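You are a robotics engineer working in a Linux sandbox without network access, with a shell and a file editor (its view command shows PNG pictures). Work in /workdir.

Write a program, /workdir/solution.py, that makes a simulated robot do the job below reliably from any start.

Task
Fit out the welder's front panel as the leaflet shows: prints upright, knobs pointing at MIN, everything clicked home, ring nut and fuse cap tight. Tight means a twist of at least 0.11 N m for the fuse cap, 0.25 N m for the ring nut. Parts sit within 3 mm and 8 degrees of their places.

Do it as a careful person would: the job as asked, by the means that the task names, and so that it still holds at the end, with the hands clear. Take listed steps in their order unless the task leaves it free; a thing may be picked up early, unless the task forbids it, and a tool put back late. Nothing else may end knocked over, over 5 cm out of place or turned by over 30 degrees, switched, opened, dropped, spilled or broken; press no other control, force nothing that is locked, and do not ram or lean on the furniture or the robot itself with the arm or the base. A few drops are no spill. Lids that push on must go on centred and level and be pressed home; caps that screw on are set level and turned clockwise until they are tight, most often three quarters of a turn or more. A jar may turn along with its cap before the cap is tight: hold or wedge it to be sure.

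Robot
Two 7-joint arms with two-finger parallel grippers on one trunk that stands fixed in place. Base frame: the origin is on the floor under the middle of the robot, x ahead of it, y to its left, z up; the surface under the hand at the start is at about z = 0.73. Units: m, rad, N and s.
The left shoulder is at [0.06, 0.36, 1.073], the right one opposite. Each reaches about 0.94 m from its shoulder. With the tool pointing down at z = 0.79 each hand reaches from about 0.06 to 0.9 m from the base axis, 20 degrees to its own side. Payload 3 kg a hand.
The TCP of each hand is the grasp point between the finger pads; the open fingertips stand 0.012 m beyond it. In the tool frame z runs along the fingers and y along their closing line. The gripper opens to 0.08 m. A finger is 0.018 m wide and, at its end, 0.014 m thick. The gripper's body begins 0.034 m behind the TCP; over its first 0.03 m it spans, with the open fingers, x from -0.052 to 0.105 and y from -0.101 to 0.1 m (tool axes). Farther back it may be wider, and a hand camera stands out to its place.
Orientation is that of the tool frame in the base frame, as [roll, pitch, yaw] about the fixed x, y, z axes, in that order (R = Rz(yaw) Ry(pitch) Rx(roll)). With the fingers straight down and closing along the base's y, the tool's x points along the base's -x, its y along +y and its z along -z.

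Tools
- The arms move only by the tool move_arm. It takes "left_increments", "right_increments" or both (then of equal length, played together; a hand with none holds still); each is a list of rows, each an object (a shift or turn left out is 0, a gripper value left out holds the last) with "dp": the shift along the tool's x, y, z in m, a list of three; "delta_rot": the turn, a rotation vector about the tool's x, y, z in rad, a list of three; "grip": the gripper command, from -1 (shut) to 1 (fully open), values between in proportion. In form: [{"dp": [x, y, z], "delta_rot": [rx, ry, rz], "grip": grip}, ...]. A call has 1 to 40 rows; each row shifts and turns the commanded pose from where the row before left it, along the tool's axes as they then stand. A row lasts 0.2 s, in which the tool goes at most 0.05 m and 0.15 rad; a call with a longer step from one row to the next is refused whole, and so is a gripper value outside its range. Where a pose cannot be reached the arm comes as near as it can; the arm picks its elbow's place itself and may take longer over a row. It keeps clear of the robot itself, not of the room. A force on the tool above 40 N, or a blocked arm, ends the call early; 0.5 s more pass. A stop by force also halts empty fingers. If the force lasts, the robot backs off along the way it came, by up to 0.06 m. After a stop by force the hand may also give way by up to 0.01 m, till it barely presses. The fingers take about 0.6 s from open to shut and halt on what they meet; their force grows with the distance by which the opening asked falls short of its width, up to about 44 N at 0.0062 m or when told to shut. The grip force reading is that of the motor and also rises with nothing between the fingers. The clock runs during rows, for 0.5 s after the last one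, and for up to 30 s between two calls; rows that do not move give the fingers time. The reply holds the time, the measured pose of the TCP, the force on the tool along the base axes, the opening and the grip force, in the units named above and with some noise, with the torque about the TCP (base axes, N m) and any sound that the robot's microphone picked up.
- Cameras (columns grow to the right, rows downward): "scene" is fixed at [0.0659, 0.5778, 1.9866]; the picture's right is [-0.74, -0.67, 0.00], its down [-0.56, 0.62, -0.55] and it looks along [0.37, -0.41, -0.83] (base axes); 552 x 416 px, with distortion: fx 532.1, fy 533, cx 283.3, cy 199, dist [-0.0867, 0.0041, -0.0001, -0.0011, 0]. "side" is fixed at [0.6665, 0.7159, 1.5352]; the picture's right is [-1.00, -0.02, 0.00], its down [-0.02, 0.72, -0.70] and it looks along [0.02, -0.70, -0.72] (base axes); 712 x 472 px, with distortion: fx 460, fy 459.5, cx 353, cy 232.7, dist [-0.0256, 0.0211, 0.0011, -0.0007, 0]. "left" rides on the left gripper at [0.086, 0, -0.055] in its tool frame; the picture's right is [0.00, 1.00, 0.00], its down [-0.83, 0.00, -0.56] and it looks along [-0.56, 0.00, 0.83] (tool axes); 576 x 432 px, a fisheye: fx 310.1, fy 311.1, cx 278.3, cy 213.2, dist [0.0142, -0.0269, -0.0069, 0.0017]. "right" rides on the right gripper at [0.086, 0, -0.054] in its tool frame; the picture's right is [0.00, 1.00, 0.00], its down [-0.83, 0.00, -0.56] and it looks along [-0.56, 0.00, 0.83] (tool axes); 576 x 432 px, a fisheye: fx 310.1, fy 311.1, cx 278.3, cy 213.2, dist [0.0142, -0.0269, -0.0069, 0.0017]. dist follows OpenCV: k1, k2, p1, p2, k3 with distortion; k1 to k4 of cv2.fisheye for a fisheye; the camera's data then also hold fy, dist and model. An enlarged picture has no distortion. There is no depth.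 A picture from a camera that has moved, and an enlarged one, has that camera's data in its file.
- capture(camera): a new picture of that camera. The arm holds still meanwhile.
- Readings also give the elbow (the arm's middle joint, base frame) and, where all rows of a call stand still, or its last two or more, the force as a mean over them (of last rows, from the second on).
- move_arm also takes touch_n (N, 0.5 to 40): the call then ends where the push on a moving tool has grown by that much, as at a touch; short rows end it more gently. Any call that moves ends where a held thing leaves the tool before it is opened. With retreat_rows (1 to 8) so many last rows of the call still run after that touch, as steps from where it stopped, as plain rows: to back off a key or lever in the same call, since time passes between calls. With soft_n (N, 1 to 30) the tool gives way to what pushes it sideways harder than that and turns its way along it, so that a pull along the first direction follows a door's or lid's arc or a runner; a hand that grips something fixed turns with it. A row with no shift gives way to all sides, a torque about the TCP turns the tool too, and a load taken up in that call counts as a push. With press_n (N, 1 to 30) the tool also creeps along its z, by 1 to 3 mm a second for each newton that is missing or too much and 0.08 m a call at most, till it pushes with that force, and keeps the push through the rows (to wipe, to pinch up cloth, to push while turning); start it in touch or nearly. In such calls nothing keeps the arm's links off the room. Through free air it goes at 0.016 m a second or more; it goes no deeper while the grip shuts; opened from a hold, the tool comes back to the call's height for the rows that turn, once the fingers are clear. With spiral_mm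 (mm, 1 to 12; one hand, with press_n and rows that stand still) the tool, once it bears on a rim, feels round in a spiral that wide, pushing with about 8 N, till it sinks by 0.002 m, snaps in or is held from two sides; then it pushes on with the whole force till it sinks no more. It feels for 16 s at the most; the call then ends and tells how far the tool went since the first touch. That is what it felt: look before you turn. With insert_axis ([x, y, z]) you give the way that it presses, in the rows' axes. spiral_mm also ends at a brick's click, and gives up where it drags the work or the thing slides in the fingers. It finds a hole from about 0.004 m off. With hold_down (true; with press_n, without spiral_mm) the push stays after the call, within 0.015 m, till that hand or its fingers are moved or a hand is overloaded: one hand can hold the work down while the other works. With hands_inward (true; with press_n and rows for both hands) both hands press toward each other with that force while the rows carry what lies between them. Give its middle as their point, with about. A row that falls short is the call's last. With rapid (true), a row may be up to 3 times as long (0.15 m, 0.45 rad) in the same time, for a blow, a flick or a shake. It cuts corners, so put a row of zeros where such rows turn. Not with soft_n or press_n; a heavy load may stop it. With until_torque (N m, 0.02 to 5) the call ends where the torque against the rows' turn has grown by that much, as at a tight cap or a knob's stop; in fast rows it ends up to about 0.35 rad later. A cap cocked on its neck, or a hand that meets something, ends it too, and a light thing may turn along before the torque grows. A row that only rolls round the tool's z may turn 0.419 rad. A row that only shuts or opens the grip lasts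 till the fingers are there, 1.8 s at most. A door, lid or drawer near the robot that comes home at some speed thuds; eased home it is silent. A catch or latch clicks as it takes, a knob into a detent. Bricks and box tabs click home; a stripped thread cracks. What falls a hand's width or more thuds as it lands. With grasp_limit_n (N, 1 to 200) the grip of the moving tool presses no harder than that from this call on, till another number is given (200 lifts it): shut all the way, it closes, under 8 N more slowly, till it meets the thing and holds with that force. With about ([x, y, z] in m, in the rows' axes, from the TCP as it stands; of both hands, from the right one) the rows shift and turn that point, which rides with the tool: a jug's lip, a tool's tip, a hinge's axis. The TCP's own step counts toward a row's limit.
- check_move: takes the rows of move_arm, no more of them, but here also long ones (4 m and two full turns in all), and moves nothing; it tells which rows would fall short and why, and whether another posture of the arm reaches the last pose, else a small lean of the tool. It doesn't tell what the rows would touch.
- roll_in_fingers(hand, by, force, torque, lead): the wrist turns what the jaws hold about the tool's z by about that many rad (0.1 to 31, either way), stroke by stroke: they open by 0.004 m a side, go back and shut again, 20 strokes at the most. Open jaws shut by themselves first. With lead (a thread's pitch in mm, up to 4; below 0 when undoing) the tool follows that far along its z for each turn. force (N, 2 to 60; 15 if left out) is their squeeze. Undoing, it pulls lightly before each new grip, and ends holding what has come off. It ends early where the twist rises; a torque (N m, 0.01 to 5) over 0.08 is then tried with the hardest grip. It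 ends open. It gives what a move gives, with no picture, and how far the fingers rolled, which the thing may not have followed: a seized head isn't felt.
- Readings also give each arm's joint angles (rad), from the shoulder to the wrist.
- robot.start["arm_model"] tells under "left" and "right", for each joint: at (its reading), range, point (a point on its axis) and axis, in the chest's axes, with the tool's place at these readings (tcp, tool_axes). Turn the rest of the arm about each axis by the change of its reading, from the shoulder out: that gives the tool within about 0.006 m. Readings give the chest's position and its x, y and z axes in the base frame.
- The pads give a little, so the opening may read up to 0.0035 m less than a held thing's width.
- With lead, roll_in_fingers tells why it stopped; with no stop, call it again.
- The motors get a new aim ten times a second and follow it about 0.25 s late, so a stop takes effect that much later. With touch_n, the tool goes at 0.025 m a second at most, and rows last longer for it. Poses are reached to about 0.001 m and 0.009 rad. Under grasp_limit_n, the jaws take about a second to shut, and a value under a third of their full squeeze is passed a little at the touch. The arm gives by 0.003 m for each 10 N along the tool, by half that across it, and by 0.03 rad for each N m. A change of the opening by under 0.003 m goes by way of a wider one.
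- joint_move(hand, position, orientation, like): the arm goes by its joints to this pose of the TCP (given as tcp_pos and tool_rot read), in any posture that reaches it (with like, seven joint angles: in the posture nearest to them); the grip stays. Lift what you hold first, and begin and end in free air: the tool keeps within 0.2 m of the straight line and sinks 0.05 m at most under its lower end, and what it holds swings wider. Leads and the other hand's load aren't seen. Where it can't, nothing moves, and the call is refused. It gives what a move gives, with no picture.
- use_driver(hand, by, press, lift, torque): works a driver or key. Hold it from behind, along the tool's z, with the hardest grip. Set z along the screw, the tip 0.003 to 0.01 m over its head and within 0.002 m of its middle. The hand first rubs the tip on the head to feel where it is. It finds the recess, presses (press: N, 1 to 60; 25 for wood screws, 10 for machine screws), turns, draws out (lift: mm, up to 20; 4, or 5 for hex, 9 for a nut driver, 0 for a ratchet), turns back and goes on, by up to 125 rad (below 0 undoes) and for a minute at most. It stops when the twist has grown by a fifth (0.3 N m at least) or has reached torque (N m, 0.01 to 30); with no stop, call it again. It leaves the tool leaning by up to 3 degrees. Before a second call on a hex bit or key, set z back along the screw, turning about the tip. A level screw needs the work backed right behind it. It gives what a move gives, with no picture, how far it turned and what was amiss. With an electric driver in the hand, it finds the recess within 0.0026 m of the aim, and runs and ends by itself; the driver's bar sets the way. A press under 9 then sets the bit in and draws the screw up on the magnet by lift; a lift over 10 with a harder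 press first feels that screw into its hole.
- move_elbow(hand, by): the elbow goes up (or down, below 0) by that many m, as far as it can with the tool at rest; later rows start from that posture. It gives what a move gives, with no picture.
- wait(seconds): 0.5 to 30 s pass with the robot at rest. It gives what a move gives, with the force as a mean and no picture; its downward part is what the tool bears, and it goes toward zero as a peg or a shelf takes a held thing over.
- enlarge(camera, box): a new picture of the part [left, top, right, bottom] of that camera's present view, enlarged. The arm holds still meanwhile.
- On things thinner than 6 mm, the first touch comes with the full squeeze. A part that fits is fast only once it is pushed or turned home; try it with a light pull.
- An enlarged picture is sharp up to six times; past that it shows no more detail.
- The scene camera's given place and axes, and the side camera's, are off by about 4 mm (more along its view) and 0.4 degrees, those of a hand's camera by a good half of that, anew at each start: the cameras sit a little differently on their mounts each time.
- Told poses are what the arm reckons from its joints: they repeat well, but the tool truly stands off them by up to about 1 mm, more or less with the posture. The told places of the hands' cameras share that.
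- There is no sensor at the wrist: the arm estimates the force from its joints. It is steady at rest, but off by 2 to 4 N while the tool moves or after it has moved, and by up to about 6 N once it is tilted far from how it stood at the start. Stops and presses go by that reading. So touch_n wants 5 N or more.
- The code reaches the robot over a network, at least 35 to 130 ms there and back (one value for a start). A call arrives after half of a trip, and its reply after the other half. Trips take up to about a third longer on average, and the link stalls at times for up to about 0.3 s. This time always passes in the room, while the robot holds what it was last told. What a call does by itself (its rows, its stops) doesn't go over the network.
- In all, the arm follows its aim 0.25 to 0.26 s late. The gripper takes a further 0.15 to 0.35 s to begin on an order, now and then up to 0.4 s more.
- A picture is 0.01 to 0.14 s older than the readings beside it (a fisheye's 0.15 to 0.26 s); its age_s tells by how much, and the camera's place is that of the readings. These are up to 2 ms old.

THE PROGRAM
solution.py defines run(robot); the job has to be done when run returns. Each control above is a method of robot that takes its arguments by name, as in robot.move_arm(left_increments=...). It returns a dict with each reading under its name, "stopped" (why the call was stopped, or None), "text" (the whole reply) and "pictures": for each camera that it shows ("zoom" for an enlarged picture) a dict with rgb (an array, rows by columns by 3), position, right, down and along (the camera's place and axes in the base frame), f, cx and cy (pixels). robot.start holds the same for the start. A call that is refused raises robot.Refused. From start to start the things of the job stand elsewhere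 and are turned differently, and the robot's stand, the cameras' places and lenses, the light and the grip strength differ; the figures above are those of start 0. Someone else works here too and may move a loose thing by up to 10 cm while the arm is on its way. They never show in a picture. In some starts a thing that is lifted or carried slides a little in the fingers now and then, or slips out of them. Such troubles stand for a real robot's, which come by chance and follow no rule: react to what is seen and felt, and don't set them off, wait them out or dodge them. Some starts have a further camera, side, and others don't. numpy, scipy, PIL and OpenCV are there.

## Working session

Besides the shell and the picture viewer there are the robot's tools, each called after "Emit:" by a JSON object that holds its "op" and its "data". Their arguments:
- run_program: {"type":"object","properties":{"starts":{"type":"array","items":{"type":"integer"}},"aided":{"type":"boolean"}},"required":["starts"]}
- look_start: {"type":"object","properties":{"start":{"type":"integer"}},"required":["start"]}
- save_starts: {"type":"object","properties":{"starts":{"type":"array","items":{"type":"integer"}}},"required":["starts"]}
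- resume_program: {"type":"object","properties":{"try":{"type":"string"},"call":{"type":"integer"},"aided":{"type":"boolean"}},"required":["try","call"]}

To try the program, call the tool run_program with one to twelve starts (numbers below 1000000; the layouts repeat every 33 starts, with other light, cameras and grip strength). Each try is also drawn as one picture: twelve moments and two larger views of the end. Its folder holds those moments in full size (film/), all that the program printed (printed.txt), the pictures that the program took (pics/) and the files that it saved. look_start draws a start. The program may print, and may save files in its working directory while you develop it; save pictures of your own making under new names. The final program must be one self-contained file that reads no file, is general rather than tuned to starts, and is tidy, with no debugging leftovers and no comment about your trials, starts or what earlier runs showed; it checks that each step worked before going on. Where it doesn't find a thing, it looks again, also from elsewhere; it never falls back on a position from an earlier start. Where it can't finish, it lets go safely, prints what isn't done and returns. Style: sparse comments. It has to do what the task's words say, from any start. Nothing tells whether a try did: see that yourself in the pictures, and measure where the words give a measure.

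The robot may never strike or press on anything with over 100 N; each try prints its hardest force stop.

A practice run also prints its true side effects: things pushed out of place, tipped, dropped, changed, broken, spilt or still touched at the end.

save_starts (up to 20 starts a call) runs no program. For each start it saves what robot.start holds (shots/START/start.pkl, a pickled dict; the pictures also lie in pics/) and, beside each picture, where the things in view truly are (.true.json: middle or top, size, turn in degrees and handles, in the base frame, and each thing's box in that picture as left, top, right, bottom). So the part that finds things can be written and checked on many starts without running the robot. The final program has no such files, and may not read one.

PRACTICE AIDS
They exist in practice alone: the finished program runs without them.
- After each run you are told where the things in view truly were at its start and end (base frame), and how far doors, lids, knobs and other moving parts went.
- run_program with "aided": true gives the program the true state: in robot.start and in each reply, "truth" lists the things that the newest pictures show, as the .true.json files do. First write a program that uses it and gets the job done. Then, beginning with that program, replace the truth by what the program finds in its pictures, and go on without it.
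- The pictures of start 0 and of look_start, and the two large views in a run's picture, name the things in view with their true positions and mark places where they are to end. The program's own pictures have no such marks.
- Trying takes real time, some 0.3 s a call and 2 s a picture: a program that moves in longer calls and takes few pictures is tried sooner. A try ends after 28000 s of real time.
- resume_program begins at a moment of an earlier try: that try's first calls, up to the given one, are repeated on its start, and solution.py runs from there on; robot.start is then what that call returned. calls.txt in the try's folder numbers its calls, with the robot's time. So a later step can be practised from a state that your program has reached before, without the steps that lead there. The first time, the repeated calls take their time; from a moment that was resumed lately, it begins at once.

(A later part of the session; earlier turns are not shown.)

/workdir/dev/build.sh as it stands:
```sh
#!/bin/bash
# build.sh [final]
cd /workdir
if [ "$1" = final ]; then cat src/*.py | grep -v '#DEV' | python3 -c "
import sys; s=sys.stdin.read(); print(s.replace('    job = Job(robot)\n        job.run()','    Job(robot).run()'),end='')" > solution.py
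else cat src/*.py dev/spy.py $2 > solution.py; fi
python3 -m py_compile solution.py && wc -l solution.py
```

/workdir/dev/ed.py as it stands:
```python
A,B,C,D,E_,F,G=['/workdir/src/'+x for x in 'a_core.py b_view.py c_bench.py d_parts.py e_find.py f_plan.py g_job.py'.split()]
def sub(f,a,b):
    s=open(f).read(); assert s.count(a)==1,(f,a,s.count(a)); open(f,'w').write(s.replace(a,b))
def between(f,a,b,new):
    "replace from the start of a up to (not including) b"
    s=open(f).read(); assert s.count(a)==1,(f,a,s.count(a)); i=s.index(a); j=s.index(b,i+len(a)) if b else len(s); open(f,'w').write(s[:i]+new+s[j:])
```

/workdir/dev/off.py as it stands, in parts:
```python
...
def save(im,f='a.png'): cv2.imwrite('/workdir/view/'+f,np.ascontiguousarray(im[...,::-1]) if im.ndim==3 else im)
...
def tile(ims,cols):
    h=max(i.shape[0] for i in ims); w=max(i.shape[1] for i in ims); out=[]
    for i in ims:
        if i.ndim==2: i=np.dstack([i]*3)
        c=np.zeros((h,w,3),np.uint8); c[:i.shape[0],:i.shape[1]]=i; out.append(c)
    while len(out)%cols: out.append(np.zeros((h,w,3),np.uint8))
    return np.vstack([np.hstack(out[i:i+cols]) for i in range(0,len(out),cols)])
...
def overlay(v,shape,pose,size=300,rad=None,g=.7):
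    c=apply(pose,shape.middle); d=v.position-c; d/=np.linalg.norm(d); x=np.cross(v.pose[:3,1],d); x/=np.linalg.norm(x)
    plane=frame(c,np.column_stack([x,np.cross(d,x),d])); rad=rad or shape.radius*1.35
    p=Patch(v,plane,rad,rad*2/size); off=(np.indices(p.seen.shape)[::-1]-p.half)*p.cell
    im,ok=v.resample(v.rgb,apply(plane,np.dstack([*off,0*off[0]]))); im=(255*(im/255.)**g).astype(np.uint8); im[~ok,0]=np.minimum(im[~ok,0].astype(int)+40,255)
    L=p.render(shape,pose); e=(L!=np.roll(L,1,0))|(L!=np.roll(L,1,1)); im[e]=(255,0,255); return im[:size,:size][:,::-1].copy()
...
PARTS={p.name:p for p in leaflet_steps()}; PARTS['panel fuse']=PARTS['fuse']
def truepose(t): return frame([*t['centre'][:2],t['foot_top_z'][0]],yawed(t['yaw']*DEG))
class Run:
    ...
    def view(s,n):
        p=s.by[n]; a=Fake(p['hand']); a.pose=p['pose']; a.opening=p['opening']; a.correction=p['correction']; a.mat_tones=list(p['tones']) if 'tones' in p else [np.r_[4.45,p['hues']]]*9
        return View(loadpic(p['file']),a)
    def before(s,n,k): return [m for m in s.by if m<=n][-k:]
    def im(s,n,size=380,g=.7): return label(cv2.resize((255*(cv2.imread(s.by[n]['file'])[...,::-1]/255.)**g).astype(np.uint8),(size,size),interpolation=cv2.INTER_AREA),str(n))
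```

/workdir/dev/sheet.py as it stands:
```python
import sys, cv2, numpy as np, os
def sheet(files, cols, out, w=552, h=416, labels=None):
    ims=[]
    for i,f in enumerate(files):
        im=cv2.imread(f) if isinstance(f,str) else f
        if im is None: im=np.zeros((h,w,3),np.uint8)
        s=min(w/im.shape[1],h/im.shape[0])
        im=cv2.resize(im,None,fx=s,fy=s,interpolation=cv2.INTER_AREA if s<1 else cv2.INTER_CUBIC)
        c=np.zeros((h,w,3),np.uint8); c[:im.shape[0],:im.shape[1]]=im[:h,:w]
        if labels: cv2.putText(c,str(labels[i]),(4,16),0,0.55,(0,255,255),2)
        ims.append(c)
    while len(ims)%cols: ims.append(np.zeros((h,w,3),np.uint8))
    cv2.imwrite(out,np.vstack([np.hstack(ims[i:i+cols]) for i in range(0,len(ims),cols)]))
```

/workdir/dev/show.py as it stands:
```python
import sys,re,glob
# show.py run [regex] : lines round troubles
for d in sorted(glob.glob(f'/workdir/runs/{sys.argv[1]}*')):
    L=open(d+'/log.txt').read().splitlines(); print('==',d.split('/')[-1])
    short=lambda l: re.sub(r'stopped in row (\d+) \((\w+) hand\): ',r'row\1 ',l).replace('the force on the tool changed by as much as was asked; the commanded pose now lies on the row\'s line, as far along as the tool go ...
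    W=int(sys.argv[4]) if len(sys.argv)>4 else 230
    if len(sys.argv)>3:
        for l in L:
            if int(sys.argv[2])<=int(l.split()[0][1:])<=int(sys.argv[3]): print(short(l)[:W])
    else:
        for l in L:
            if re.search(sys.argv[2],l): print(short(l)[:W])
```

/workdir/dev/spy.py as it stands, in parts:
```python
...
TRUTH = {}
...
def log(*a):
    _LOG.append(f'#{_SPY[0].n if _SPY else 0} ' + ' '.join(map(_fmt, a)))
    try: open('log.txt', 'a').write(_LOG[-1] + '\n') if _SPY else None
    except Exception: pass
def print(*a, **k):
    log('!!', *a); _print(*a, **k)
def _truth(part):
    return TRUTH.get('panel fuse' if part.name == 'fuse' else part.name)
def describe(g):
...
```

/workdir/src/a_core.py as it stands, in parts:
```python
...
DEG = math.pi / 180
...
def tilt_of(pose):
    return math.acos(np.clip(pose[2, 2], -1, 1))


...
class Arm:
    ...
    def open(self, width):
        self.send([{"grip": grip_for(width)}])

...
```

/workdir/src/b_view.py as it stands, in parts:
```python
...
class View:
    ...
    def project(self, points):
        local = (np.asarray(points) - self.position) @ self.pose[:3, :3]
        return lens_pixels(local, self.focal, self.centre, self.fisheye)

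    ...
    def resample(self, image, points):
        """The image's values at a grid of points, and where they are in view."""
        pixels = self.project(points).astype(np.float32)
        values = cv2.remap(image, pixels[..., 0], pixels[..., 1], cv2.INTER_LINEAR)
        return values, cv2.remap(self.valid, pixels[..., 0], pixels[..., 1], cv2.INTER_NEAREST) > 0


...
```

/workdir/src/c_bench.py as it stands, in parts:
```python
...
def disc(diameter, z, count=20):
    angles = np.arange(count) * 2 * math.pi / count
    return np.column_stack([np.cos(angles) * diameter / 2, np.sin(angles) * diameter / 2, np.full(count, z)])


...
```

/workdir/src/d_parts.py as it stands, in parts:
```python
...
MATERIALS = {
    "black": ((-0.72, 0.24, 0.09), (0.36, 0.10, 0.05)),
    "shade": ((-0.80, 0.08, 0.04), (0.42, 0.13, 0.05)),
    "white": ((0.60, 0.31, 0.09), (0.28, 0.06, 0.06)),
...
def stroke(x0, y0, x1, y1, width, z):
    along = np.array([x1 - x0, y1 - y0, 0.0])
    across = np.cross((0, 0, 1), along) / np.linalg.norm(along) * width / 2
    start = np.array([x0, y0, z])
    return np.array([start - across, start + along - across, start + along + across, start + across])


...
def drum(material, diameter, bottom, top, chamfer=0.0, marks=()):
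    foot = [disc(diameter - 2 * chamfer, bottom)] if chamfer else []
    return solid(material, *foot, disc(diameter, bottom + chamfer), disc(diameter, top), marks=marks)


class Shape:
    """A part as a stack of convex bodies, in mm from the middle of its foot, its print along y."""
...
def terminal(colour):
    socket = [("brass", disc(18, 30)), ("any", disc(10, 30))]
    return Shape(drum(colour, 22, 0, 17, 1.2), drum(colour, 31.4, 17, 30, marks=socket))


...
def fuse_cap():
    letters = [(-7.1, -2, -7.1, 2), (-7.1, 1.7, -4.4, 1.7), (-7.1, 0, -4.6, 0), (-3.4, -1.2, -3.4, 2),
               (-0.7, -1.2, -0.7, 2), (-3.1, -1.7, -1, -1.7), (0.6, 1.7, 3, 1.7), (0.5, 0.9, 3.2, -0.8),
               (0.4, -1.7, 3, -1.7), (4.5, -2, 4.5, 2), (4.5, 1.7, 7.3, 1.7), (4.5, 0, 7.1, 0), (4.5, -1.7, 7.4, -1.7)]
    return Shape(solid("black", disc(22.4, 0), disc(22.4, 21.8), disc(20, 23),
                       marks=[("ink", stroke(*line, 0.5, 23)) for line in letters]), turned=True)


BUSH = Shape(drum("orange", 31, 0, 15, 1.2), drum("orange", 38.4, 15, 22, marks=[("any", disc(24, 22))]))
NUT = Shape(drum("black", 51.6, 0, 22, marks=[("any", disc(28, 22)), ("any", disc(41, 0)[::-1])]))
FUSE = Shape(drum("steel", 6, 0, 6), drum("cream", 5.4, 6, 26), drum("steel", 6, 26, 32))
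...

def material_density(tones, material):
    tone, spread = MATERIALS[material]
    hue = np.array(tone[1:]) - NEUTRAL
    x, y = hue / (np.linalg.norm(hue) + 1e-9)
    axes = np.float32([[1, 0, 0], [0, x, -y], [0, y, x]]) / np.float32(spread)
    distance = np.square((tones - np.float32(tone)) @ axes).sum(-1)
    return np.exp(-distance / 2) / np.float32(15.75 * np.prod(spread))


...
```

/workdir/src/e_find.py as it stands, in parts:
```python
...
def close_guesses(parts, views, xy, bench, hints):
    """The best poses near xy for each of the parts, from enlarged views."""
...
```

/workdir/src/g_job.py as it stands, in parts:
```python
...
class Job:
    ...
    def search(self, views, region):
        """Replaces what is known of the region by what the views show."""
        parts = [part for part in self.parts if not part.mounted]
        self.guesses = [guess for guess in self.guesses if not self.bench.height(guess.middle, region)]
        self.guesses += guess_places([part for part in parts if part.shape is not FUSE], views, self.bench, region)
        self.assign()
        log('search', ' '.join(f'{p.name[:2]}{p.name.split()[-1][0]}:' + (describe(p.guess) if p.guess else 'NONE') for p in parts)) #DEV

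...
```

```bash
cd /workdir; dev/build.sh dev; python3 dev/show.py 025 'has moved' | head -60; python3 dev/show.py 025_start143 'nut|last look' | head -50
```

```text
2265 solution.py
== 025_start135
== 025_start139
#76 !! the volt meter has moved
== 025_start140
== 025_start143
#451 !! the ring nut has moved
#462 !! the ring nut has moved
#473 !! the ring nut has moved
== 025_start144
#589 !! the insulating bush has moved
#596 !! the insulating bush has moved
#632 !! the insulating bush has moved
== 025_start156
#71 !! the volt meter has moved
== 025_start157
#405 !! the insulating bush has moved
#413 !! the insulating bush has moved
#437 !! the insulating bush has moved
#445 !! the torch connector has moved
== 025_start158
#693 !! the ring nut has moved
#742 !! the ring nut has moved
#880 !! the fuse cap has moved
== 025_start160
#184 !! the gas rocker has moved
#749 !! the fuse has moved
== 025_start162
#508 !! the ring nut has moved
== 025_start163
== 025_start164
#127 !! the amp meter has moved
#345 !! the ready lens has moved
#633 !! the ring nut has moved
#644 !! the ring nut has moved
== 025_start143
#79 last look 90/96/w1937 e0.9,-0.8 y0.6 bare 0.02 there 0.93 alone [-0.2181 -0.5717 0]
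#113 last look 83/90/w1564 e-1.4,0.7 y0.3 bare 0.03 there 0.91 alone [0.8763 -0.4532 0]
#145 last look 97/98/w1725 e0.8,-0.6 y-0.1 bare 0.02 there 1.01 alone [-0.5113 -0.6158 0]
#168 last look 94/97/w1713 e0.6,-0.6 y-0.2 bare 0.02 there 0.94 alone [-0.1434 -0.4443 0]
#205 last look 57/78/w489 e-1.0,0.6 y1.0 bare 0.00 there 0.63 alone [-0.3805 -0.5674 0]
#236 last look 40/77/w61 e-0.0,0.3,z1.5 T7/0 bare 0.22 there 0.55 alone [0.8846 -1.017 0]
#271 last look 51/82/w143 e-1.5,1.3 bare 0.26 there 0.54 alone [0.3608 0.7014 0]
#309 last look 50/94/w156 e-0.1,0.6 bare 0.25 there 0.53 alone [-0.2289 0.648 0]
#343 last look 100/99/w1603 e0.2,-0.6 bare 0.00 there 1.00 alone [0.0594 0.0127 0]
#383 last look 98/97/w1535 e0.6,-0.7 bare 0.00 there 0.99 alone [-0.4459 -0.1531 0]
#410 last look 81/84/w1177 e0.4,-0.3 y-1.0 bare 0.01 there 0.82 alone [-0.3437 -0.0803 0]
#447 inspect ring nut right 3 [ring nut:73/72/w2383 e1.9,1.4,z-3.5 T30/0, ring nut:72/71/w2309 e2.0,1.3,z-3.3 T28/0, ring nut:59/59/w1142 e-0.3,0.7]
#448 plan ring nut right stage 3.8 pitch 10 at [-2.6 3.1 20.0] w 52 open 63 rel 63 goal [0.45 0 0.73] tilt 0
#451 last look 81/81/w1044 e1.9,1.4,z-3.5 T30/0 bare 0.03 there 0.99 alone [-0.8 5.2 0.0]
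#451 !! the ring nut has moved
#458 inspect ring nut right 3 [ring nut:71/71/w2209 e1.5,0.9,z-3.7 T30/0, ring nut:69/69/w1930 e1.3,0.8,z-4.8 T56/0, ring nut:55/55/w743 e-0.6,0.6]
#459 plan ring nut right stage 3.8 pitch 10 at [-2.6 3.1 20.0] w 52 open 63 rel 63 goal [0.45 0 0.73] tilt 0
#462 last look 80/79/w979 e1.5,0.9,z-3.7 T30/0 bare 0.03 there 0.99 alone [-0.6 5.9 0.0]
#462 !! the ring nut has moved
#469 inspect ring nut right 3 [ring nut:71/71/w2256 e1.4,1.0,z-3.7 T29/0, ring nut:70/70/w2035 e1.4,0.9,z-4.4 T56/0, ring nut:57/57/w928 e-0.6,0.7]
#470 plan ring nut right stage 3.6 pitch 0 at [0.0 0.0 24.0] w 52 open 63 rel 63 goal [0.45 0 0.73] tilt 0
#473 last look 82/81/w1035 e1.4,1.0,z-3.7 T29/0 bare 0.06 there 0.99 alone [-0.9 3.9 0.0]
#473 !! the ring nut has moved
#473 !! not done: the ring nut
#497 last look 69/59/w206 e-1.2,1.2 bare 0.11 there 0.77 alone [0.1127 0.4796 0]
#528 last look 75/74/w492 e-0.4,1.0 y-0.2 bare 0.01 there 0.95 alone [-0.3 1.4 0.0]
#558 last look 90/90/w1357 e1.0,-0.3 bare 0.00 there 0.90 alone [0.2334 -0.4551 0]
#587 last look 81/95/w1190 e-0.8,1.0 bare 0.17 there 0.82 alone [-0.3203 0.1836 0]
#615 last look 63/77/w294 e-1.2,0.7 T18/18 bare 0.06 there 0.90 alone [2.0 -1.0 0.0]
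#661 last look 90/93/w1015 e0.9,-0.5 y-0.6 bare 0.01 there 0.95 alone [0.7092 0.0292 0]
#684 last look 79/87/w731 e1.3,-1.1 y-0.6 bare 0.01 there 0.89 alone [0.0365 -0.7778 0]
#710 last look 89/97/w1043 e0.6,-1.2 y0.0 bare 0.00 there 0.89 alone [0 0 0]
#727 !! not done: ring nut
```

```bash
cd /workdir; export OMP_NUM_THREADS=1; cat > /tmp/a1.py <<'E'
exec(open('/workdir/dev/off.py').read())
R=Run('025_start143')
ns=R.before(451,4); print(ns)
t=R.by[451]['truth']['ring nut']; print(t)
ims=[]
for n in ns:
    ims.append(R.im(n,300))
for n in ns:
    ims.append(overlay(R.view(n),NUT,truepose(t),300,0.05))
save(tile(ims,4))
E
rm -f view/a.png; python3 /tmp/a1.py; python3 dev/show.py 025_start143 'search' 200 2>/dev/null| head -3;  grep -n 'search' runs/025_start143/log.txt | cut -c1-900 | head -3
```

```text
[435, 438, 447, 451]
{'name': 'ring nut', 'centre': [0.711, -0.257, 0.765], 'size': [0.052, 0.052, 0.022], 'yaw': 31.0, 'tilt': 0, 'foot_top_z': [0.754, 0.776]}
== 025_start143
4:#72 search vom:85/96/w1961 e1.4,-1.1 y0.2 amm:78/90/w1485 e1.2,-1.0 y2.0 gar:81/94/w1043 e-0.0,-0.3 y-1.0 por:72/88/w780 e0.4,0.2 y-1.9 rel:38/69/w52 e0.9,-2.1 ovl:63/87/w174 e-0.1,0.7 inb:97/96/w1103 e-1.2,0.7 toc:85/96/w1127 e-1.7,1.0 y65.7 rin:82/82/w1618 e-1.4,-0.7 fuf:NONE fuc:84/68/w414 e-1.3,0.6 y0.1 plt:82/86/w773 e1.5,-0.0 mit:62/96/w537 e1.1,-0.8 vok:52/86/w272 e1.9,2.1,z-3.9 T0/18 spk:73/96/w604 e2.0,-1.6 y3.9
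37:#197 search por:38/56/w199 e-1.4,0.4 y-1.1 rel:38/69/w52 e0.9,-2.1 ovl:63/87/w174 e-0.1,0.7 inb:97/96/w1103 e-1.2,0.7 toc:85/96/w1127 e-1.7,1.0 y65.7 rin:82/82/w1618 e-1.4,-0.7 fuf:NONE fuc:84/68/w414 e-1.3,0.6 y0.1 plt:82/86/w773 e1.5,-0.0 mit:62/96/w537 e1.1,-0.8 vok:52/86/w272 e1.9,2.1,z-3.9 T0/18 spk:73/96/w604 e2.0,-1.6 y3.9
79:#369 search inb:88/87/w1093 e-1.1,1.2 toc:68/77/w842 e-0.6,0.9 y42.7 rin:82/82/w1618 e-1.4,-0.7 fuf:NONE fuc:84/68/w414 e-1.3,0.6 y0.1 plt:82/86/w773 e1.5,-0.0 mit:62/96/w537 e1.1,-0.8 vok:52/86/w272 e1.9,2.1,z-3.9 T0/18 spk:73/96/w604 e2.0,-1.6 y3.9
```

View /workdir/view/a.png

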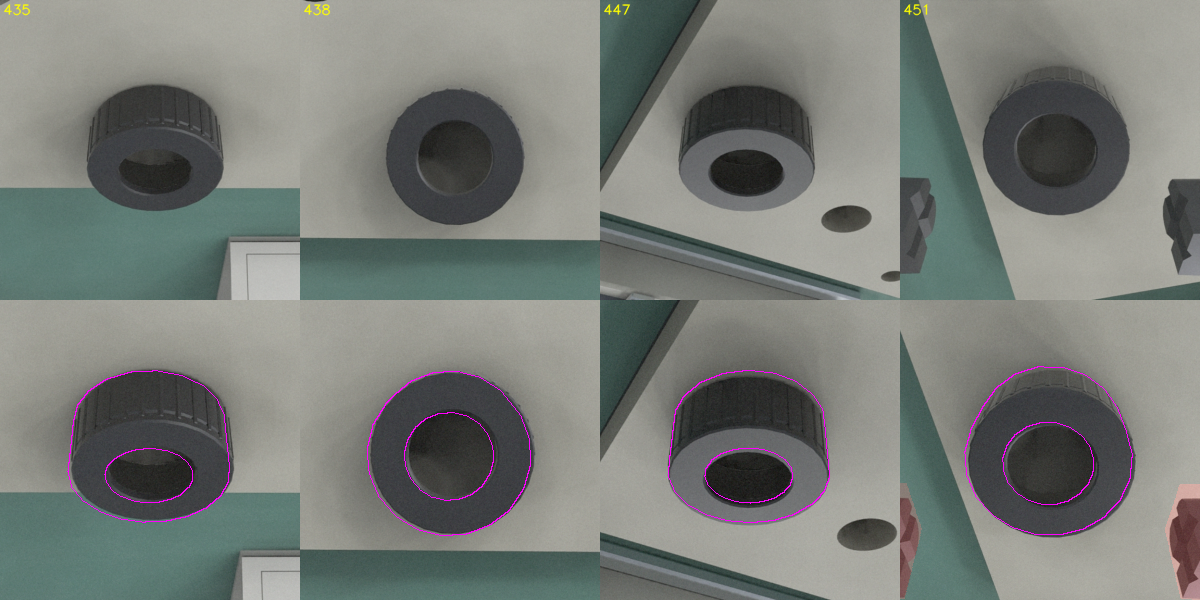

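```bash
cd /workdir; python3 dev/show.py 025_start158 680 745 200 | grep -v '  \. '; python3 dev/show.py 025_start158 868 882 200| grep -v '  \. '; python3 dev/show.py 025_start162 495 520 200| grep -v '  \. '; python3 dev/show.py 025_start164 622 660 200| grep -v '  \. '
```

```text
== 025_start158
#689 inspect ring nut right 3 [ring nut:73/73/w2436 e2.1,1.5,z-3.3 T33/0, ring nut:73/73/w2405 e2.2,1.5,z-3.5 T31/0, ring nut:59/58/w1070 e0.6,0.9]
#690 plan ring nut right stage 3.6 pitch 10 at [0.0 0.0 24.0] w 52 open 63 rel 63 goal [0.432 -0.096 0.73] tilt 0
#693 last look 79/79/w949 e2.1,1.5,z-3.3 T33/0 bare 0.05 there 0.99 alone [-2.5 3.7 0.0]
#693 !! the ring nut has moved
#704 inspect ring nut right 3 [ring nut:73/73/w2464 e2.4,-0.5,z-5.6 T70/0, ring nut:71/71/w1870 e3.0,1.1,z-3.9 T28/0, ring nut:56/56/w695 e0.2,1.0]
#705 plan ring nut right stage 4.8 pitch 60 at [4.0 6.9 18.0] w 52 open 63 rel 63 goal [0.4345 -0.0946 0.7366] tilt 15
#709 last look 17/18/w14 e2.4,-0.5,z-5.6 T70/0 bare 0.03 there 0.24 alone [-6.6 -5.4 0.0]
#714 grip 49.9 of 51.6 [-0.3, 0, 3.6]
#716 !! the ring nut slipped out of the fingers
#728 search rel:81/76/w208 e-0.9,-0.5,z1.6 T78/80 rin:79/78/w1712 e-0.4,0.4 fuf:NONE fuc:79/72/w584 e-1.0,0.0 y-0.1 plt:75/80/w802 e-0.2,-1.1 mit:70/96/w664 e-1.2,-1.5 vok:65/95/w493 e-0.8,-1.5 y-4.2 
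#738 inspect ring nut right 3 [ring nut:72/72/w2357 e2.4,0.8,z-3.5 T25/0, ring nut:72/72/w2329 e2.4,1.0,z-3.6 T27/0, ring nut:60/59/w1203 e-0.2,0.6]
#739 plan ring nut right stage 2.9 pitch 10 at [0.0 0.0 20.0] w 52 open 63 rel 63 goal [0.432 -0.096 0.73] tilt 0
#742 last look 81/80/w1045 e2.4,0.8,z-3.5 T25/0 bare 0.04 there 0.98 alone [-0.2 5.8 0.0]
#742 !! the ring nut has moved
== 025_start158
#876 inspect fuse cap right 3 [fuse cap:86/84/w2050 e-0.2,0.6 y0.4, fuse cap:82/82/w1074 e-0.3,0.4 T179/0, fuse cap:82/81/w1070 e-0.3,0.5 T180/0]
#877 plan fuse cap right final 0.2 pitch 0 at [0.0 0.0 22.0] w 22 open 34 rel 34 goal [0.604 -0.0733 0.7754] tilt 0
#880 last look -96/-98/w0 FAR@0.574,-0.345 y10.4 bare 1.00 there 0.00 alone [15.2 -69.6 0.0]
#880 !! the fuse cap has moved
== 025_start162
#495 turn 0 -90
#495 mounted torch connector
#504 inspect ring nut right 3 [ring nut:76/76/w2907 e1.5,0.1,z-1.9 T21/0, ring nut:77/77/w2742 e2.0,0.4,z-3.9 T61/0, ring nut:69/68/w2455 e0.4,-0.0]
#505 plan ring nut right stage 2.9 pitch 0 at [0.0 0.0 20.0] w 52 open 64 rel 64 goal [0.45 -0.014 0.73] tilt 0
#508 last look 79/79/w979 e1.5,0.1,z-1.9 T21/0 bare 0.04 there 0.96 alone [-0.6 4.9 0.0]
#508 !! the ring nut has moved
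#518 inspect ring nut right 3 [ring nut:75/75/w2788 e1.2,-0.1,z-1.9 T17/0, ring nut:76/76/w2608 e1.2,-0.0,z-2.8 T54/0, ring nut:67/67/w2090 e0.5,0.1]
#519 plan ring nut right stage 2.6 pitch 10 at [0.0 0.0 18.0] w 52 open 63 rel 63 goal [0.4502 -0.0149 0.7322] tilt 5
== 025_start164
#629 inspect ring nut right 3 [ring nut:73/73/w2457 e2.3,-0.3,z-2.6 T25/0, ring nut:72/72/w2410 e1.8,-0.6,z-2.1 T17/0, ring nut:63/63/w1645 e0.8,-0.3]
#630 plan ring nut right stage 3.0 pitch 0 at [0.0 0.0 20.0] w 52 open 64 rel 64 goal [0.45 0 0.73] tilt 0
#633 last look 81/81/w1021 e2.3,-0.3,z-2.6 T25/0 bare 0.06 there 0.97 alone [-1.0 4.5 0.0]
#633 !! the ring nut has moved
#640 inspect ring nut right 3 [ring nut:71/71/w2356 e2.0,-0.7,z-2.3 T20/0, ring nut:71/71/w2296 e1.8,-0.7,z-2.3 T17/0, ring nut:61/61/w1373 e0.7,-0.5]
#641 plan ring nut right stage 2.9 pitch 0 at [0.0 0.0 20.0] w 52 open 63 rel 63 goal [0.45 0 0.73] tilt 0
#644 last look 79/79/w964 e2.0,-0.7,z-2.3 T20/0 bare 0.04 there 0.96 alone [-1.6 4.8 0.0]
#644 !! the ring nut has moved
#652 inspect ring nut right 3 [ring nut:72/71/w2379 e2.0,-0.6,z-2.6 T17/0, ring nut:71/71/w2289 e2.1,-0.6,z-2.5 T17/0, ring nut:61/61/w1276 e0.9,-0.4]
#653 plan ring nut right stage 3.1 pitch 10 at [0.0 0.0 22.0] w 52 open 63 rel 63 goal [0.45 0 0.73] tilt 0
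#657 last look 87/87/w1391 e2.0,-0.6,z-2.6 T17/0 bare 0.02 there 0.96 alone [0.2 5.5 0.0]
```

```bash
cd /workdir; export OMP_NUM_THREADS=1; cat > /tmp/a2.py <<'E'
exec(open('/workdir/dev/off.py').read())
import re
rows=[]
for d in sorted(glob.glob('/workdir/runs/02[35]_*')):
    if not os.path.exists(d+'/data.pkl'): continue
    R=Run(d.split('/')[-1])
    for l in open(d+'/log.txt'):
        m=re.match(r'#(\d+) inspect (ring nut|minus terminal|fuse cap) \w+ (\d)',l)
        if not m: continue
        name=m[2]
        for n in R.before(int(m[1]),int(m[3])):
            t=R.by[n]['truth'].get(name)
            if not t or t['tilt']: continue
            v=R.view(n); r={'ring nut':.040,'minus terminal':.025,'fuse cap':.016}[name]
            pts=np.array(t['centre'])*(1,1,0)+disc(r,t['foot_top_z'][1],40)
            tones,ok=v.resample(v.tones,pts[None]); 
            if ok.mean()>.8: rows.append((name,*np.median(tones[ok],0)))
for name in ('ring nut','minus terminal','fuse cap'):
    a=np.array([r[1:] for r in rows if r[0]==name]); a=a[a[:,0].argsort()]
    print(name,len(a)); print(a[np.linspace(0,len(a)-1,14).astype(int)].T)
E
python3 /tmp/a2.py
```

```text
ring nut 141
[[-0.738 -0.681 -0.582 -0.549 -0.536 -0.529 -0.52  -0.504 -0.495 -0.471 -0.116  0.129  0.179  0.263]
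 [ 0.29   0.293  0.304  0.294  0.303  0.285  0.304  0.296  0.294  0.295  0.302  0.308  0.302  0.306]
 [ 0.128  0.132  0.124  0.123  0.127  0.127  0.116  0.128  0.129  0.127  0.11   0.102  0.108  0.102]]
minus terminal 48
[[-0.77  -0.725 -0.706 -0.679 -0.652 -0.63  -0.609 -0.586 -0.562 -0.55  -0.478 -0.425 -0.308  0.121]
 [ 0.297  0.292  0.3    0.296  0.296  0.3    0.301  0.299  0.299  0.303  0.31   0.296  0.283  0.304]
 [ 0.135  0.129  0.127  0.135  0.127  0.133  0.126  0.128  0.118  0.122  0.128  0.124  0.153  0.109]]
fuse cap 84
[[-0.789 -0.606 -0.574 -0.557 -0.535 -0.522 -0.494 -0.472 -0.465 -0.405 -0.255 -0.173  0.012  0.07 ]
 [ 0.297  0.282  0.291  0.297  0.283  0.296  0.281  0.299  0.288  0.288  0.305  0.308  0.309  0.309]
 [ 0.137  0.121  0.126  0.101  0.12   0.128  0.118  0.127  0.122  0.123  0.11   0.103  0.104  0.097]]
```

```bash
cd /workdir; export OMP_NUM_THREADS=1; cp -r src /tmp/src_bak4; cat > /tmp/e1.py <<'E'
exec(open('/workdir/dev/ed.py').read())
sub(D,'''    "black": ((-0.72, 0.24, 0.09), (0.36, 0.10, 0.05)),
''','''    "glare": ((0.00, 0.30, 0.11), (0.25, 0.04, 0.04)),
    "black": ((-0.72, 0.24, 0.09), (0.36, 0.10, 0.05)),
''')
sub(D,'''def material_density(tones, material):
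''','''def material_density(tones, material):
    if material == "gloss":
        return 0.85 * material_density(tones, "black") + 0.15 * material_density(tones, "glare")
''')
sub(D,'''    socket = [("brass", disc(18, 30)), ("any", disc(10, 30))]
''','''    socket = [("gloss", disc(31.4, 30))] * (colour == "black") + [("brass", disc(18, 30)), ("any", disc(10, 30))]
''')
sub(D,'''                       marks=[("ink", stroke(*line, 0.5, 23)) for line in letters]), turned=True)''','''                       marks=[("gloss", disc(20, 23)), *(("ink", stroke(*line, 0.5, 23)) for line in letters)]),
                 turned=True)''')
sub(D,'''NUT = Shape(drum("black", 51.6, 0, 22, marks=[("any", disc(28, 22)), ("any", disc(41, 0)[::-1])]))''','''NUT = Shape(drum("black", 51.6, 0, 22, marks=[("gloss", disc(51.6, 22)), ("any", disc(28, 22)),
                                              ("gloss", disc(51.6, 0)[::-1]), ("any", disc(41, 0)[::-1])]))''')
E
python3 /tmp/e1.py
cat > dev/reg.py <<'E'
# reg.py 'run glob' 'part regex' [half]: replays recorded inspections
exec(open('/workdir/dev/off.py').read())
import re
ds=sorted(glob.glob('/workdir/runs/'+sys.argv[1]+'*'))
if len(sys.argv)>3: ds=ds[int(sys.argv[3])::2]
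for d in ds:
    if not os.path.exists(d+'/data.pkl'): continue
    R=Run(d.split('/')[-1])
    for l in open(d+'/log.txt'):
        m=re.match(r'#(\d+) inspect (.*?) (left|right) (\d) (.*)',l)
        if not m or not re.search(sys.argv[2],m[2]): continue
        ns=R.before(int(m[1]),int(m[4])); part=PARTS[m[2]]
        TRUTH.clear()
        for n in ns: TRUTH.update(R.by[n]['truth'])
        t=_truth(part)
        if not t: continue
        V=[R.view(n) for n in ns]
        xy=np.array(t['centre'][:2])+(.001,-.001)
        if np.abs(V[0].project(np.array(t['centre']))/V[0].rgb.shape[1::-1]-.5).max()>.3: continue
        G=sorted(close_guesses([part],V,xy,R.B,{}),key=lambda g:-g.worth)
        ok=G and abs(tilt_of(G[0].pose)/DEG-t['tilt'])<12 and np.linalg.norm(G[0].middle-t['centre'])<.004
        old=m[5].split(', ')[0].split(':')[-1].strip(']')
        print('ok ' if ok else 'BAD',d[-12:],m[1],m[2],'|',' ; '.join(describe(g) for g in G[:2]),'| was',old,flush=True)
E
(timeout 550 python3 dev/reg.py '02[35]' 'ring nut' 0 > /tmp/r0.txt 2>&1 &) ; timeout 550 python3 dev/reg.py '02[35]' 'ring nut' 1 > /tmp/r1.txt 2>&1; sleep 20; cat /tmp/r0.txt /tmp/r1.txt | cut -c1-170
```

```text
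ok  023_start101 357 ring nut | 89/81/w6665 e-0.2,0.2 | was 75/74/w2635 e0.9,1.3,z-2.6 T37/0
ok  023_start101 380 ring nut | 98/93/w8868 e0.0,0.8 | was 98/98/w9192 e0.1,0.8
ok  023_start105 327 ring nut | 88/80/w6379 e0.6,-0.4 | was 74/74/w2531 e2.4,0.1,z-3.0 T29/0
ok  023_start105 336 ring nut | 86/81/w6301 e0.6,0.0 | was 75/74/w2557 e2.5,0.4,z-3.1 T33/0
ok  023_start105 359 ring nut | 99/96/w9123 e1.9,1.0 | was 99/99/w9350 e1.9,1.0
BAD 023_start118 376 ring nut | 90/91/w4431 e0.6,0.9,z1.7 T45/0 ; 90/90/w4405 e0.4,0.8,z1.6 T47/0 | was 91/91/w6547 e0.4,-0.1
ok  023_start123 386 ring nut | 84/79/w5854 e-0.5,-1.2 | was 71/71/w2249 e0.5,0.1,z-2.9 T39/0
ok  023_start123 409 ring nut | 96/87/w8270 e-0.3,-0.7 | was 74/74/w3979 e-0.3,-0.8
ok  023_start126 345 ring nut | 93/79/w6968 e0.2,-0.0 ; 88/89/w3290 e1.5,0.2 T28/0 | was 92/91/w7789 e0.2,-0.1
ok  023_start131 336 ring nut | 92/83/w7003 e-0.2,-0.5 | was 82/82/w3492 e1.1,-0.9,z-2.3 T20/0
ok  023_start131 358 ring nut | 98/95/w9381 e2.3,0.2 | was 90/90/w7441 e2.3,0.3
ok  025_start135 440 ring nut | 90/85/w7041 e0.5,0.1 | was 80/79/w3204 e1.9,0.7,z-2.3 T38/0
ok  025_start135 471 ring nut | 89/85/w6933 e0.1,-0.7 | was 76/76/w2849 e1.6,-0.7,z-2.7 T24/0
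ok  025_start135 494 ring nut | 96/97/w9149 e0.2,-0.5 | was 95/95/w8920 e0.2,-0.6
ok  025_start140 565 ring nut | 90/78/w6540 e0.9,0.8 | was 75/75/w2748 e2.8,0.6,z-2.4 T33/0
ok  025_start140 592 ring nut | 70/89/w1589 e-0.5,-0.4 T17/17 ; 70/89/w1564 e-0.3,-0.3 T17/17 | was 64/63/w1583 e1.7,-0.2,z-7.0 T0/17
ok  025_start144 730 ring nut | 84/68/w4994 e0.4,-0.6 | was 72/71/w1449 e1.4,0.7,z-1.8 T39/0
ok  025_start144 775 ring nut | 98/92/w8649 e-1.6,-0.0 | was 97/97/w8825 e-1.5,-0.1
BAD 025_start157 541 ring nut | 88/90/w4228 e-0.3,1.4,z1.5 T47/0 ; 88/88/w3919 e-1.0,1.1,z1.5 T53/0 | was 89/89/w6328 e-0.2,0.3
ok  025_start160 573 ring nut | 91/71/w6006 e-0.9,-0.5 | was 85/85/w6276 e-0.8,-0.5
ok  025_start163 405 ring nut | 87/73/w5745 e0.8,-0.2 | was 73/73/w2437 e2.6,-0.3,z-3.2 T40/0
ok  025_start163 429 ring nut | 97/89/w8200 e0.6,-1.0 | was 88/88/w6606 e0.7,-1.0
ok  023_start104 339 ring nut | 88/78/w6311 e-0.1,1.1 | was 76/76/w2794 e2.0,1.2,z-2.9 T37/0
ok  023_start104 358 ring nut | 96/94/w9134 e-0.3,0.3 | was 96/96/w9349 e-0.2,0.4
ok  023_start110 319 ring nut | 93/82/w7218 e0.4,-1.0 | was 79/79/w3157 e2.1,-0.5,z-3.5 T65/0
ok  023_start110 332 ring nut | 96/88/w8153 e0.6,-0.8 | was 94/94/w8343 e0.6,-0.9
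ok  023_start122 312 ring nut | 90/79/w6655 e0.4,0.4 | was 77/77/w2870 e1.7,1.2,z-2.2 T38/0
ok  023_start122 333 ring nut | 98/92/w9118 e-0.6,-0.2 | was 90/90/w7446 e-0.5,-0.3
ok  023_start125 310 ring nut | 95/85/w7863 e2.0,-0.5 | was 93/93/w8231 e1.9,-0.6
ok  023_start128 329 ring nut | 84/80/w5852 e0.8,0.2 ; 78/81/w1676 e2.5,-0.4,z-2.4 T34/0 | was 69/69/w2096 e3.2,0.1,z-3.4 T24/0
ok  023_start128 338 ring nut | 81/78/w5372 e0.7,-0.2 | was 79/79/w2554 e5.4,-0.5,z-6.5 T98/0
ok  023_start128 360 ring nut | 96/87/w8101 e1.5,0.3 | was 96/96/w8934 e1.4,0.3
ok  /023_start99 320 ring nut | 86/76/w5939 e-0.1,-0.2 | was 72/72/w2373 e0.9,0.9,z-2.1 T39/0
ok  /023_start99 343 ring nut | 98/93/w8851 e-1.5,-2.1 | was 91/91/w7228 e-1.5,-2.0
ok  025_start143 447 ring nut | 85/78/w5740 e-0.6,1.1 | was 73/72/w2383 e1.9,1.4,z-3.5 T30/0
ok  025_start143 458 ring nut | 81/82/w5500 e-0.7,0.9 | was 71/71/w2209 e1.5,0.9,z-3.7 T30/0
ok  025_start143 469 ring nut | 82/78/w5498 e-0.8,0.8 | was 71/71/w2256 e1.4,1.0,z-3.7 T29/0
ok  025_start158 689 ring nut | 87/80/w6299 e0.4,1.1 | was 73/73/w2436 e2.1,1.5,z-3.3 T33/0
ok  025_start158 704 ring nut | 82/79/w5628 e0.1,1.3 | was 73/73/w2464 e2.4,-0.5,z-5.6 T70/0
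ok  025_start158 738 ring nut | 87/78/w6203 e-0.3,0.6 | was 72/72/w2357 e2.4,0.8,z-3.5 T25/0
ok  025_start158 749 ring nut | 84/78/w5744 e-0.1,0.8 | was 72/72/w2403 e2.0,-0.8,z-5.4 T70/0
ok  025_start158 776 ring nut | 42/65/w802 e-1.2,-1.5 T91/90 ; 42/65/w797 e-1.2,-1.6 T91/90 | was 48/48/w837 e-1.1,-1.6 T90/90
ok  025_start158 796 ring nut | 98/94/w9276 e-1.5,-1.6 | was 98/98/w9354 e-1.5,-1.5
ok  025_start162 504 ring nut | 94/85/w7729 e0.1,0.3 | was 76/76/w2907 e1.5,0.1,z-1.9 T21/0
ok  025_start162 518 ring nut | 93/84/w7630 e0.2,0.2 | was 75/75/w2788 e1.2,-0.1,z-1.9 T17/0
ok  025_start162 541 ring nut | 97/89/w8210 e0.9,1.1 | was 97/97/w8972 e0.8,1.1
ok  025_start164 629 ring nut | 89/79/w6474 e0.4,-0.0 | was 73/73/w2457 e2.3,-0.3,z-2.6 T25/0
ok  025_start164 640 ring nut | 88/79/w6351 e0.4,-0.2 | was 71/71/w2356 e2.0,-0.7,z-2.3 T20/0
ok  025_start164 652 ring nut | 88/81/w6581 e0.6,-0.2 | was 72/71/w2379 e2.0,-0.6,z-2.6 T17/0
BAD 025_start164 686 ring nut | 88/81/w6085 e0.7,0.9 T0/180 | was 88/88/w6601 e0.6,1.0 T0/180
BAD 025_start164 734 ring nut | 86/85/w6483 e2.9,0.0 T0/180 | was 82/82/w5663 e2.9,-0.2 T0/180
BAD 025_start164 787 ring nut | 87/89/w7036 e2.1,0.4 T0/180 | was 87/86/w6663 e2.1,0.4 T0/180
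```

```bash
cd /workdir; export OMP_NUM_THREADS=1; cat > /tmp/a1.py <<'E'
exec(open('/workdir/dev/off.py').read())
ims=[]
for run,n in (('023_start118',376),('025_start157',541),('025_start164',686),('025_start164',734)):
    R=Run(run)
    for m in R.before(n,3): ims.append(R.im(m,250))
save(tile(ims,6))
E
rm -f view/a.png; python3 /tmp/a1.py; python3 dev/show.py 025_start164 657 800 200 | grep -v '  \. '
```

```text
== 025_start164
#657 last look 87/87/w1391 e2.0,-0.6,z-2.6 T17/0 bare 0.02 there 0.96 alone [0.2 5.5 0.0]
#661 grip 51.0 of 51.6 [-1.1, 0.4, 0.9]
#667 DROP ring nut [0.4497 -0.0001 0.8357]
#667 !! the ring nut slipped out of the fingers
#679 search por:84/85/w4040 e3.9,0.6 y-0.1 rin:76/76/w1624 e1.2,1.0 T0/180 fuf:NONE fuc:89/74/w514 e0.8,0.2 y-2.0 plt:78/79/w928 e2.2,0.1 mit:53/96/w560 e3.2,0.9 vok:74/93/w508 e2.3,0.9,z-2.9 y-2.8 sp
#686 inspect ring nut right 3 [ring nut:88/88/w6601 e0.6,1.0 T0/180, fuse cap:81/80/w2 FAR@0.490,-0.009 T113/0, fuse cap:80/80/w2 FAR@0.490,-0.009 T114/0]
#687 plan ring nut right final 0.5 pitch 0 at [0.0 0.0 20.0] w 51 open 63 rel 63 goal [0.6 -0.0013 0.779] tilt 0
#690 last look 92/91/w2689 e0.6,1.0 T0/180 bare 0.13 there 0.92 alone [-0.0248 0.4412 0]
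#696 grip 50.0 of 51.3 [-1.5, 0.6, -1.5]
#701 in hand ring nut [[-0.285 -0.7669 -0.1001], tilt, 180, yaw, 28]
#705 insert 3 [-2.1 2.8 12.9]  50.0 [-2.7, -2.6, 7] 
#709 roll 12.01 None None [0.6002 -0.0007 0.7988]
#710 roll 12.01 None None [0.6 -0.0007 0.7973]
#711 roll 12.01 None None [0.5992 -0 0.7977]
#712 roll 12.01 None None [0.5993 -0.0009 0.7999]
#720 put down [0.4 -0.3 0.2] None
#722 !! the ring nut does not get tight
#734 inspect ring nut left 3 [ring nut:82/82/w5663 e2.9,-0.2 T0/180, fuse cap:73/71/w4 FAR@0.454,-0.011 T104/0, fuse cap:69/69/w1 FAR@0.455,-0.012 T152/0]
#737 plan ring nut right final 0.5 pitch 0 at [0.0 0.0 20.0] w 51 open 63 rel 63 goal [0.6 -0.0013 0.779] tilt 0
#743 last look 75/75/w1495 e2.9,-0.2 T0/180 bare 0.21 there 0.89 alone [-2.3 0.9 0.0]
#749 grip 51.0 of 51.1 [-2.2, 0.3, -0.5]
#754 in hand ring nut [[-0.4 -0.7 -1.4], tilt, 180, yaw, -143]
#758 insert 3 [1.5 -2.2 14.4]  51.0 [0.3, 2.1, 8.4] 
#762 roll 12.01 None None [0.5999 -0.0025 0.7976]
#763 roll 12.01 None None [0.5994 -0.0032 0.7982]
#764 roll 12.01 None None [0.6005 -0.0045 0.7982]
#765 roll 12.01 None None [0.6009 -0.0052 0.7994]
#773 put down [0 -0.1 0.5] None
#775 !! the ring nut does not get tight
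#787 inspect ring nut left 3 [ring nut:87/86/w6663 e2.1,0.4 T0/180, fuse cap:71/71/w2 FAR@0.457,-0.011 T110/0, fuse cap:73/73/w1 FAR@0.461,-0.010 T101/0]
#788 plan ring nut left final 0.5 pitch 0 at [0.0 0.0 20.0] w 51 open 63 rel 64 goal [0.6019 -0.0019 0.7795] tilt 0
#790 last look 91/90/w2620 e2.1,0.4 T0/180 bare 0.10 there 0.93 alone [-0.1182 -0.4771 0]
#795 grip 51.3 of 51.1 [2.2, 0.3, 1]
#799 in hand ring nut [[-0.8125 0.134 -0.1001], tilt, 180, yaw, 48]
```

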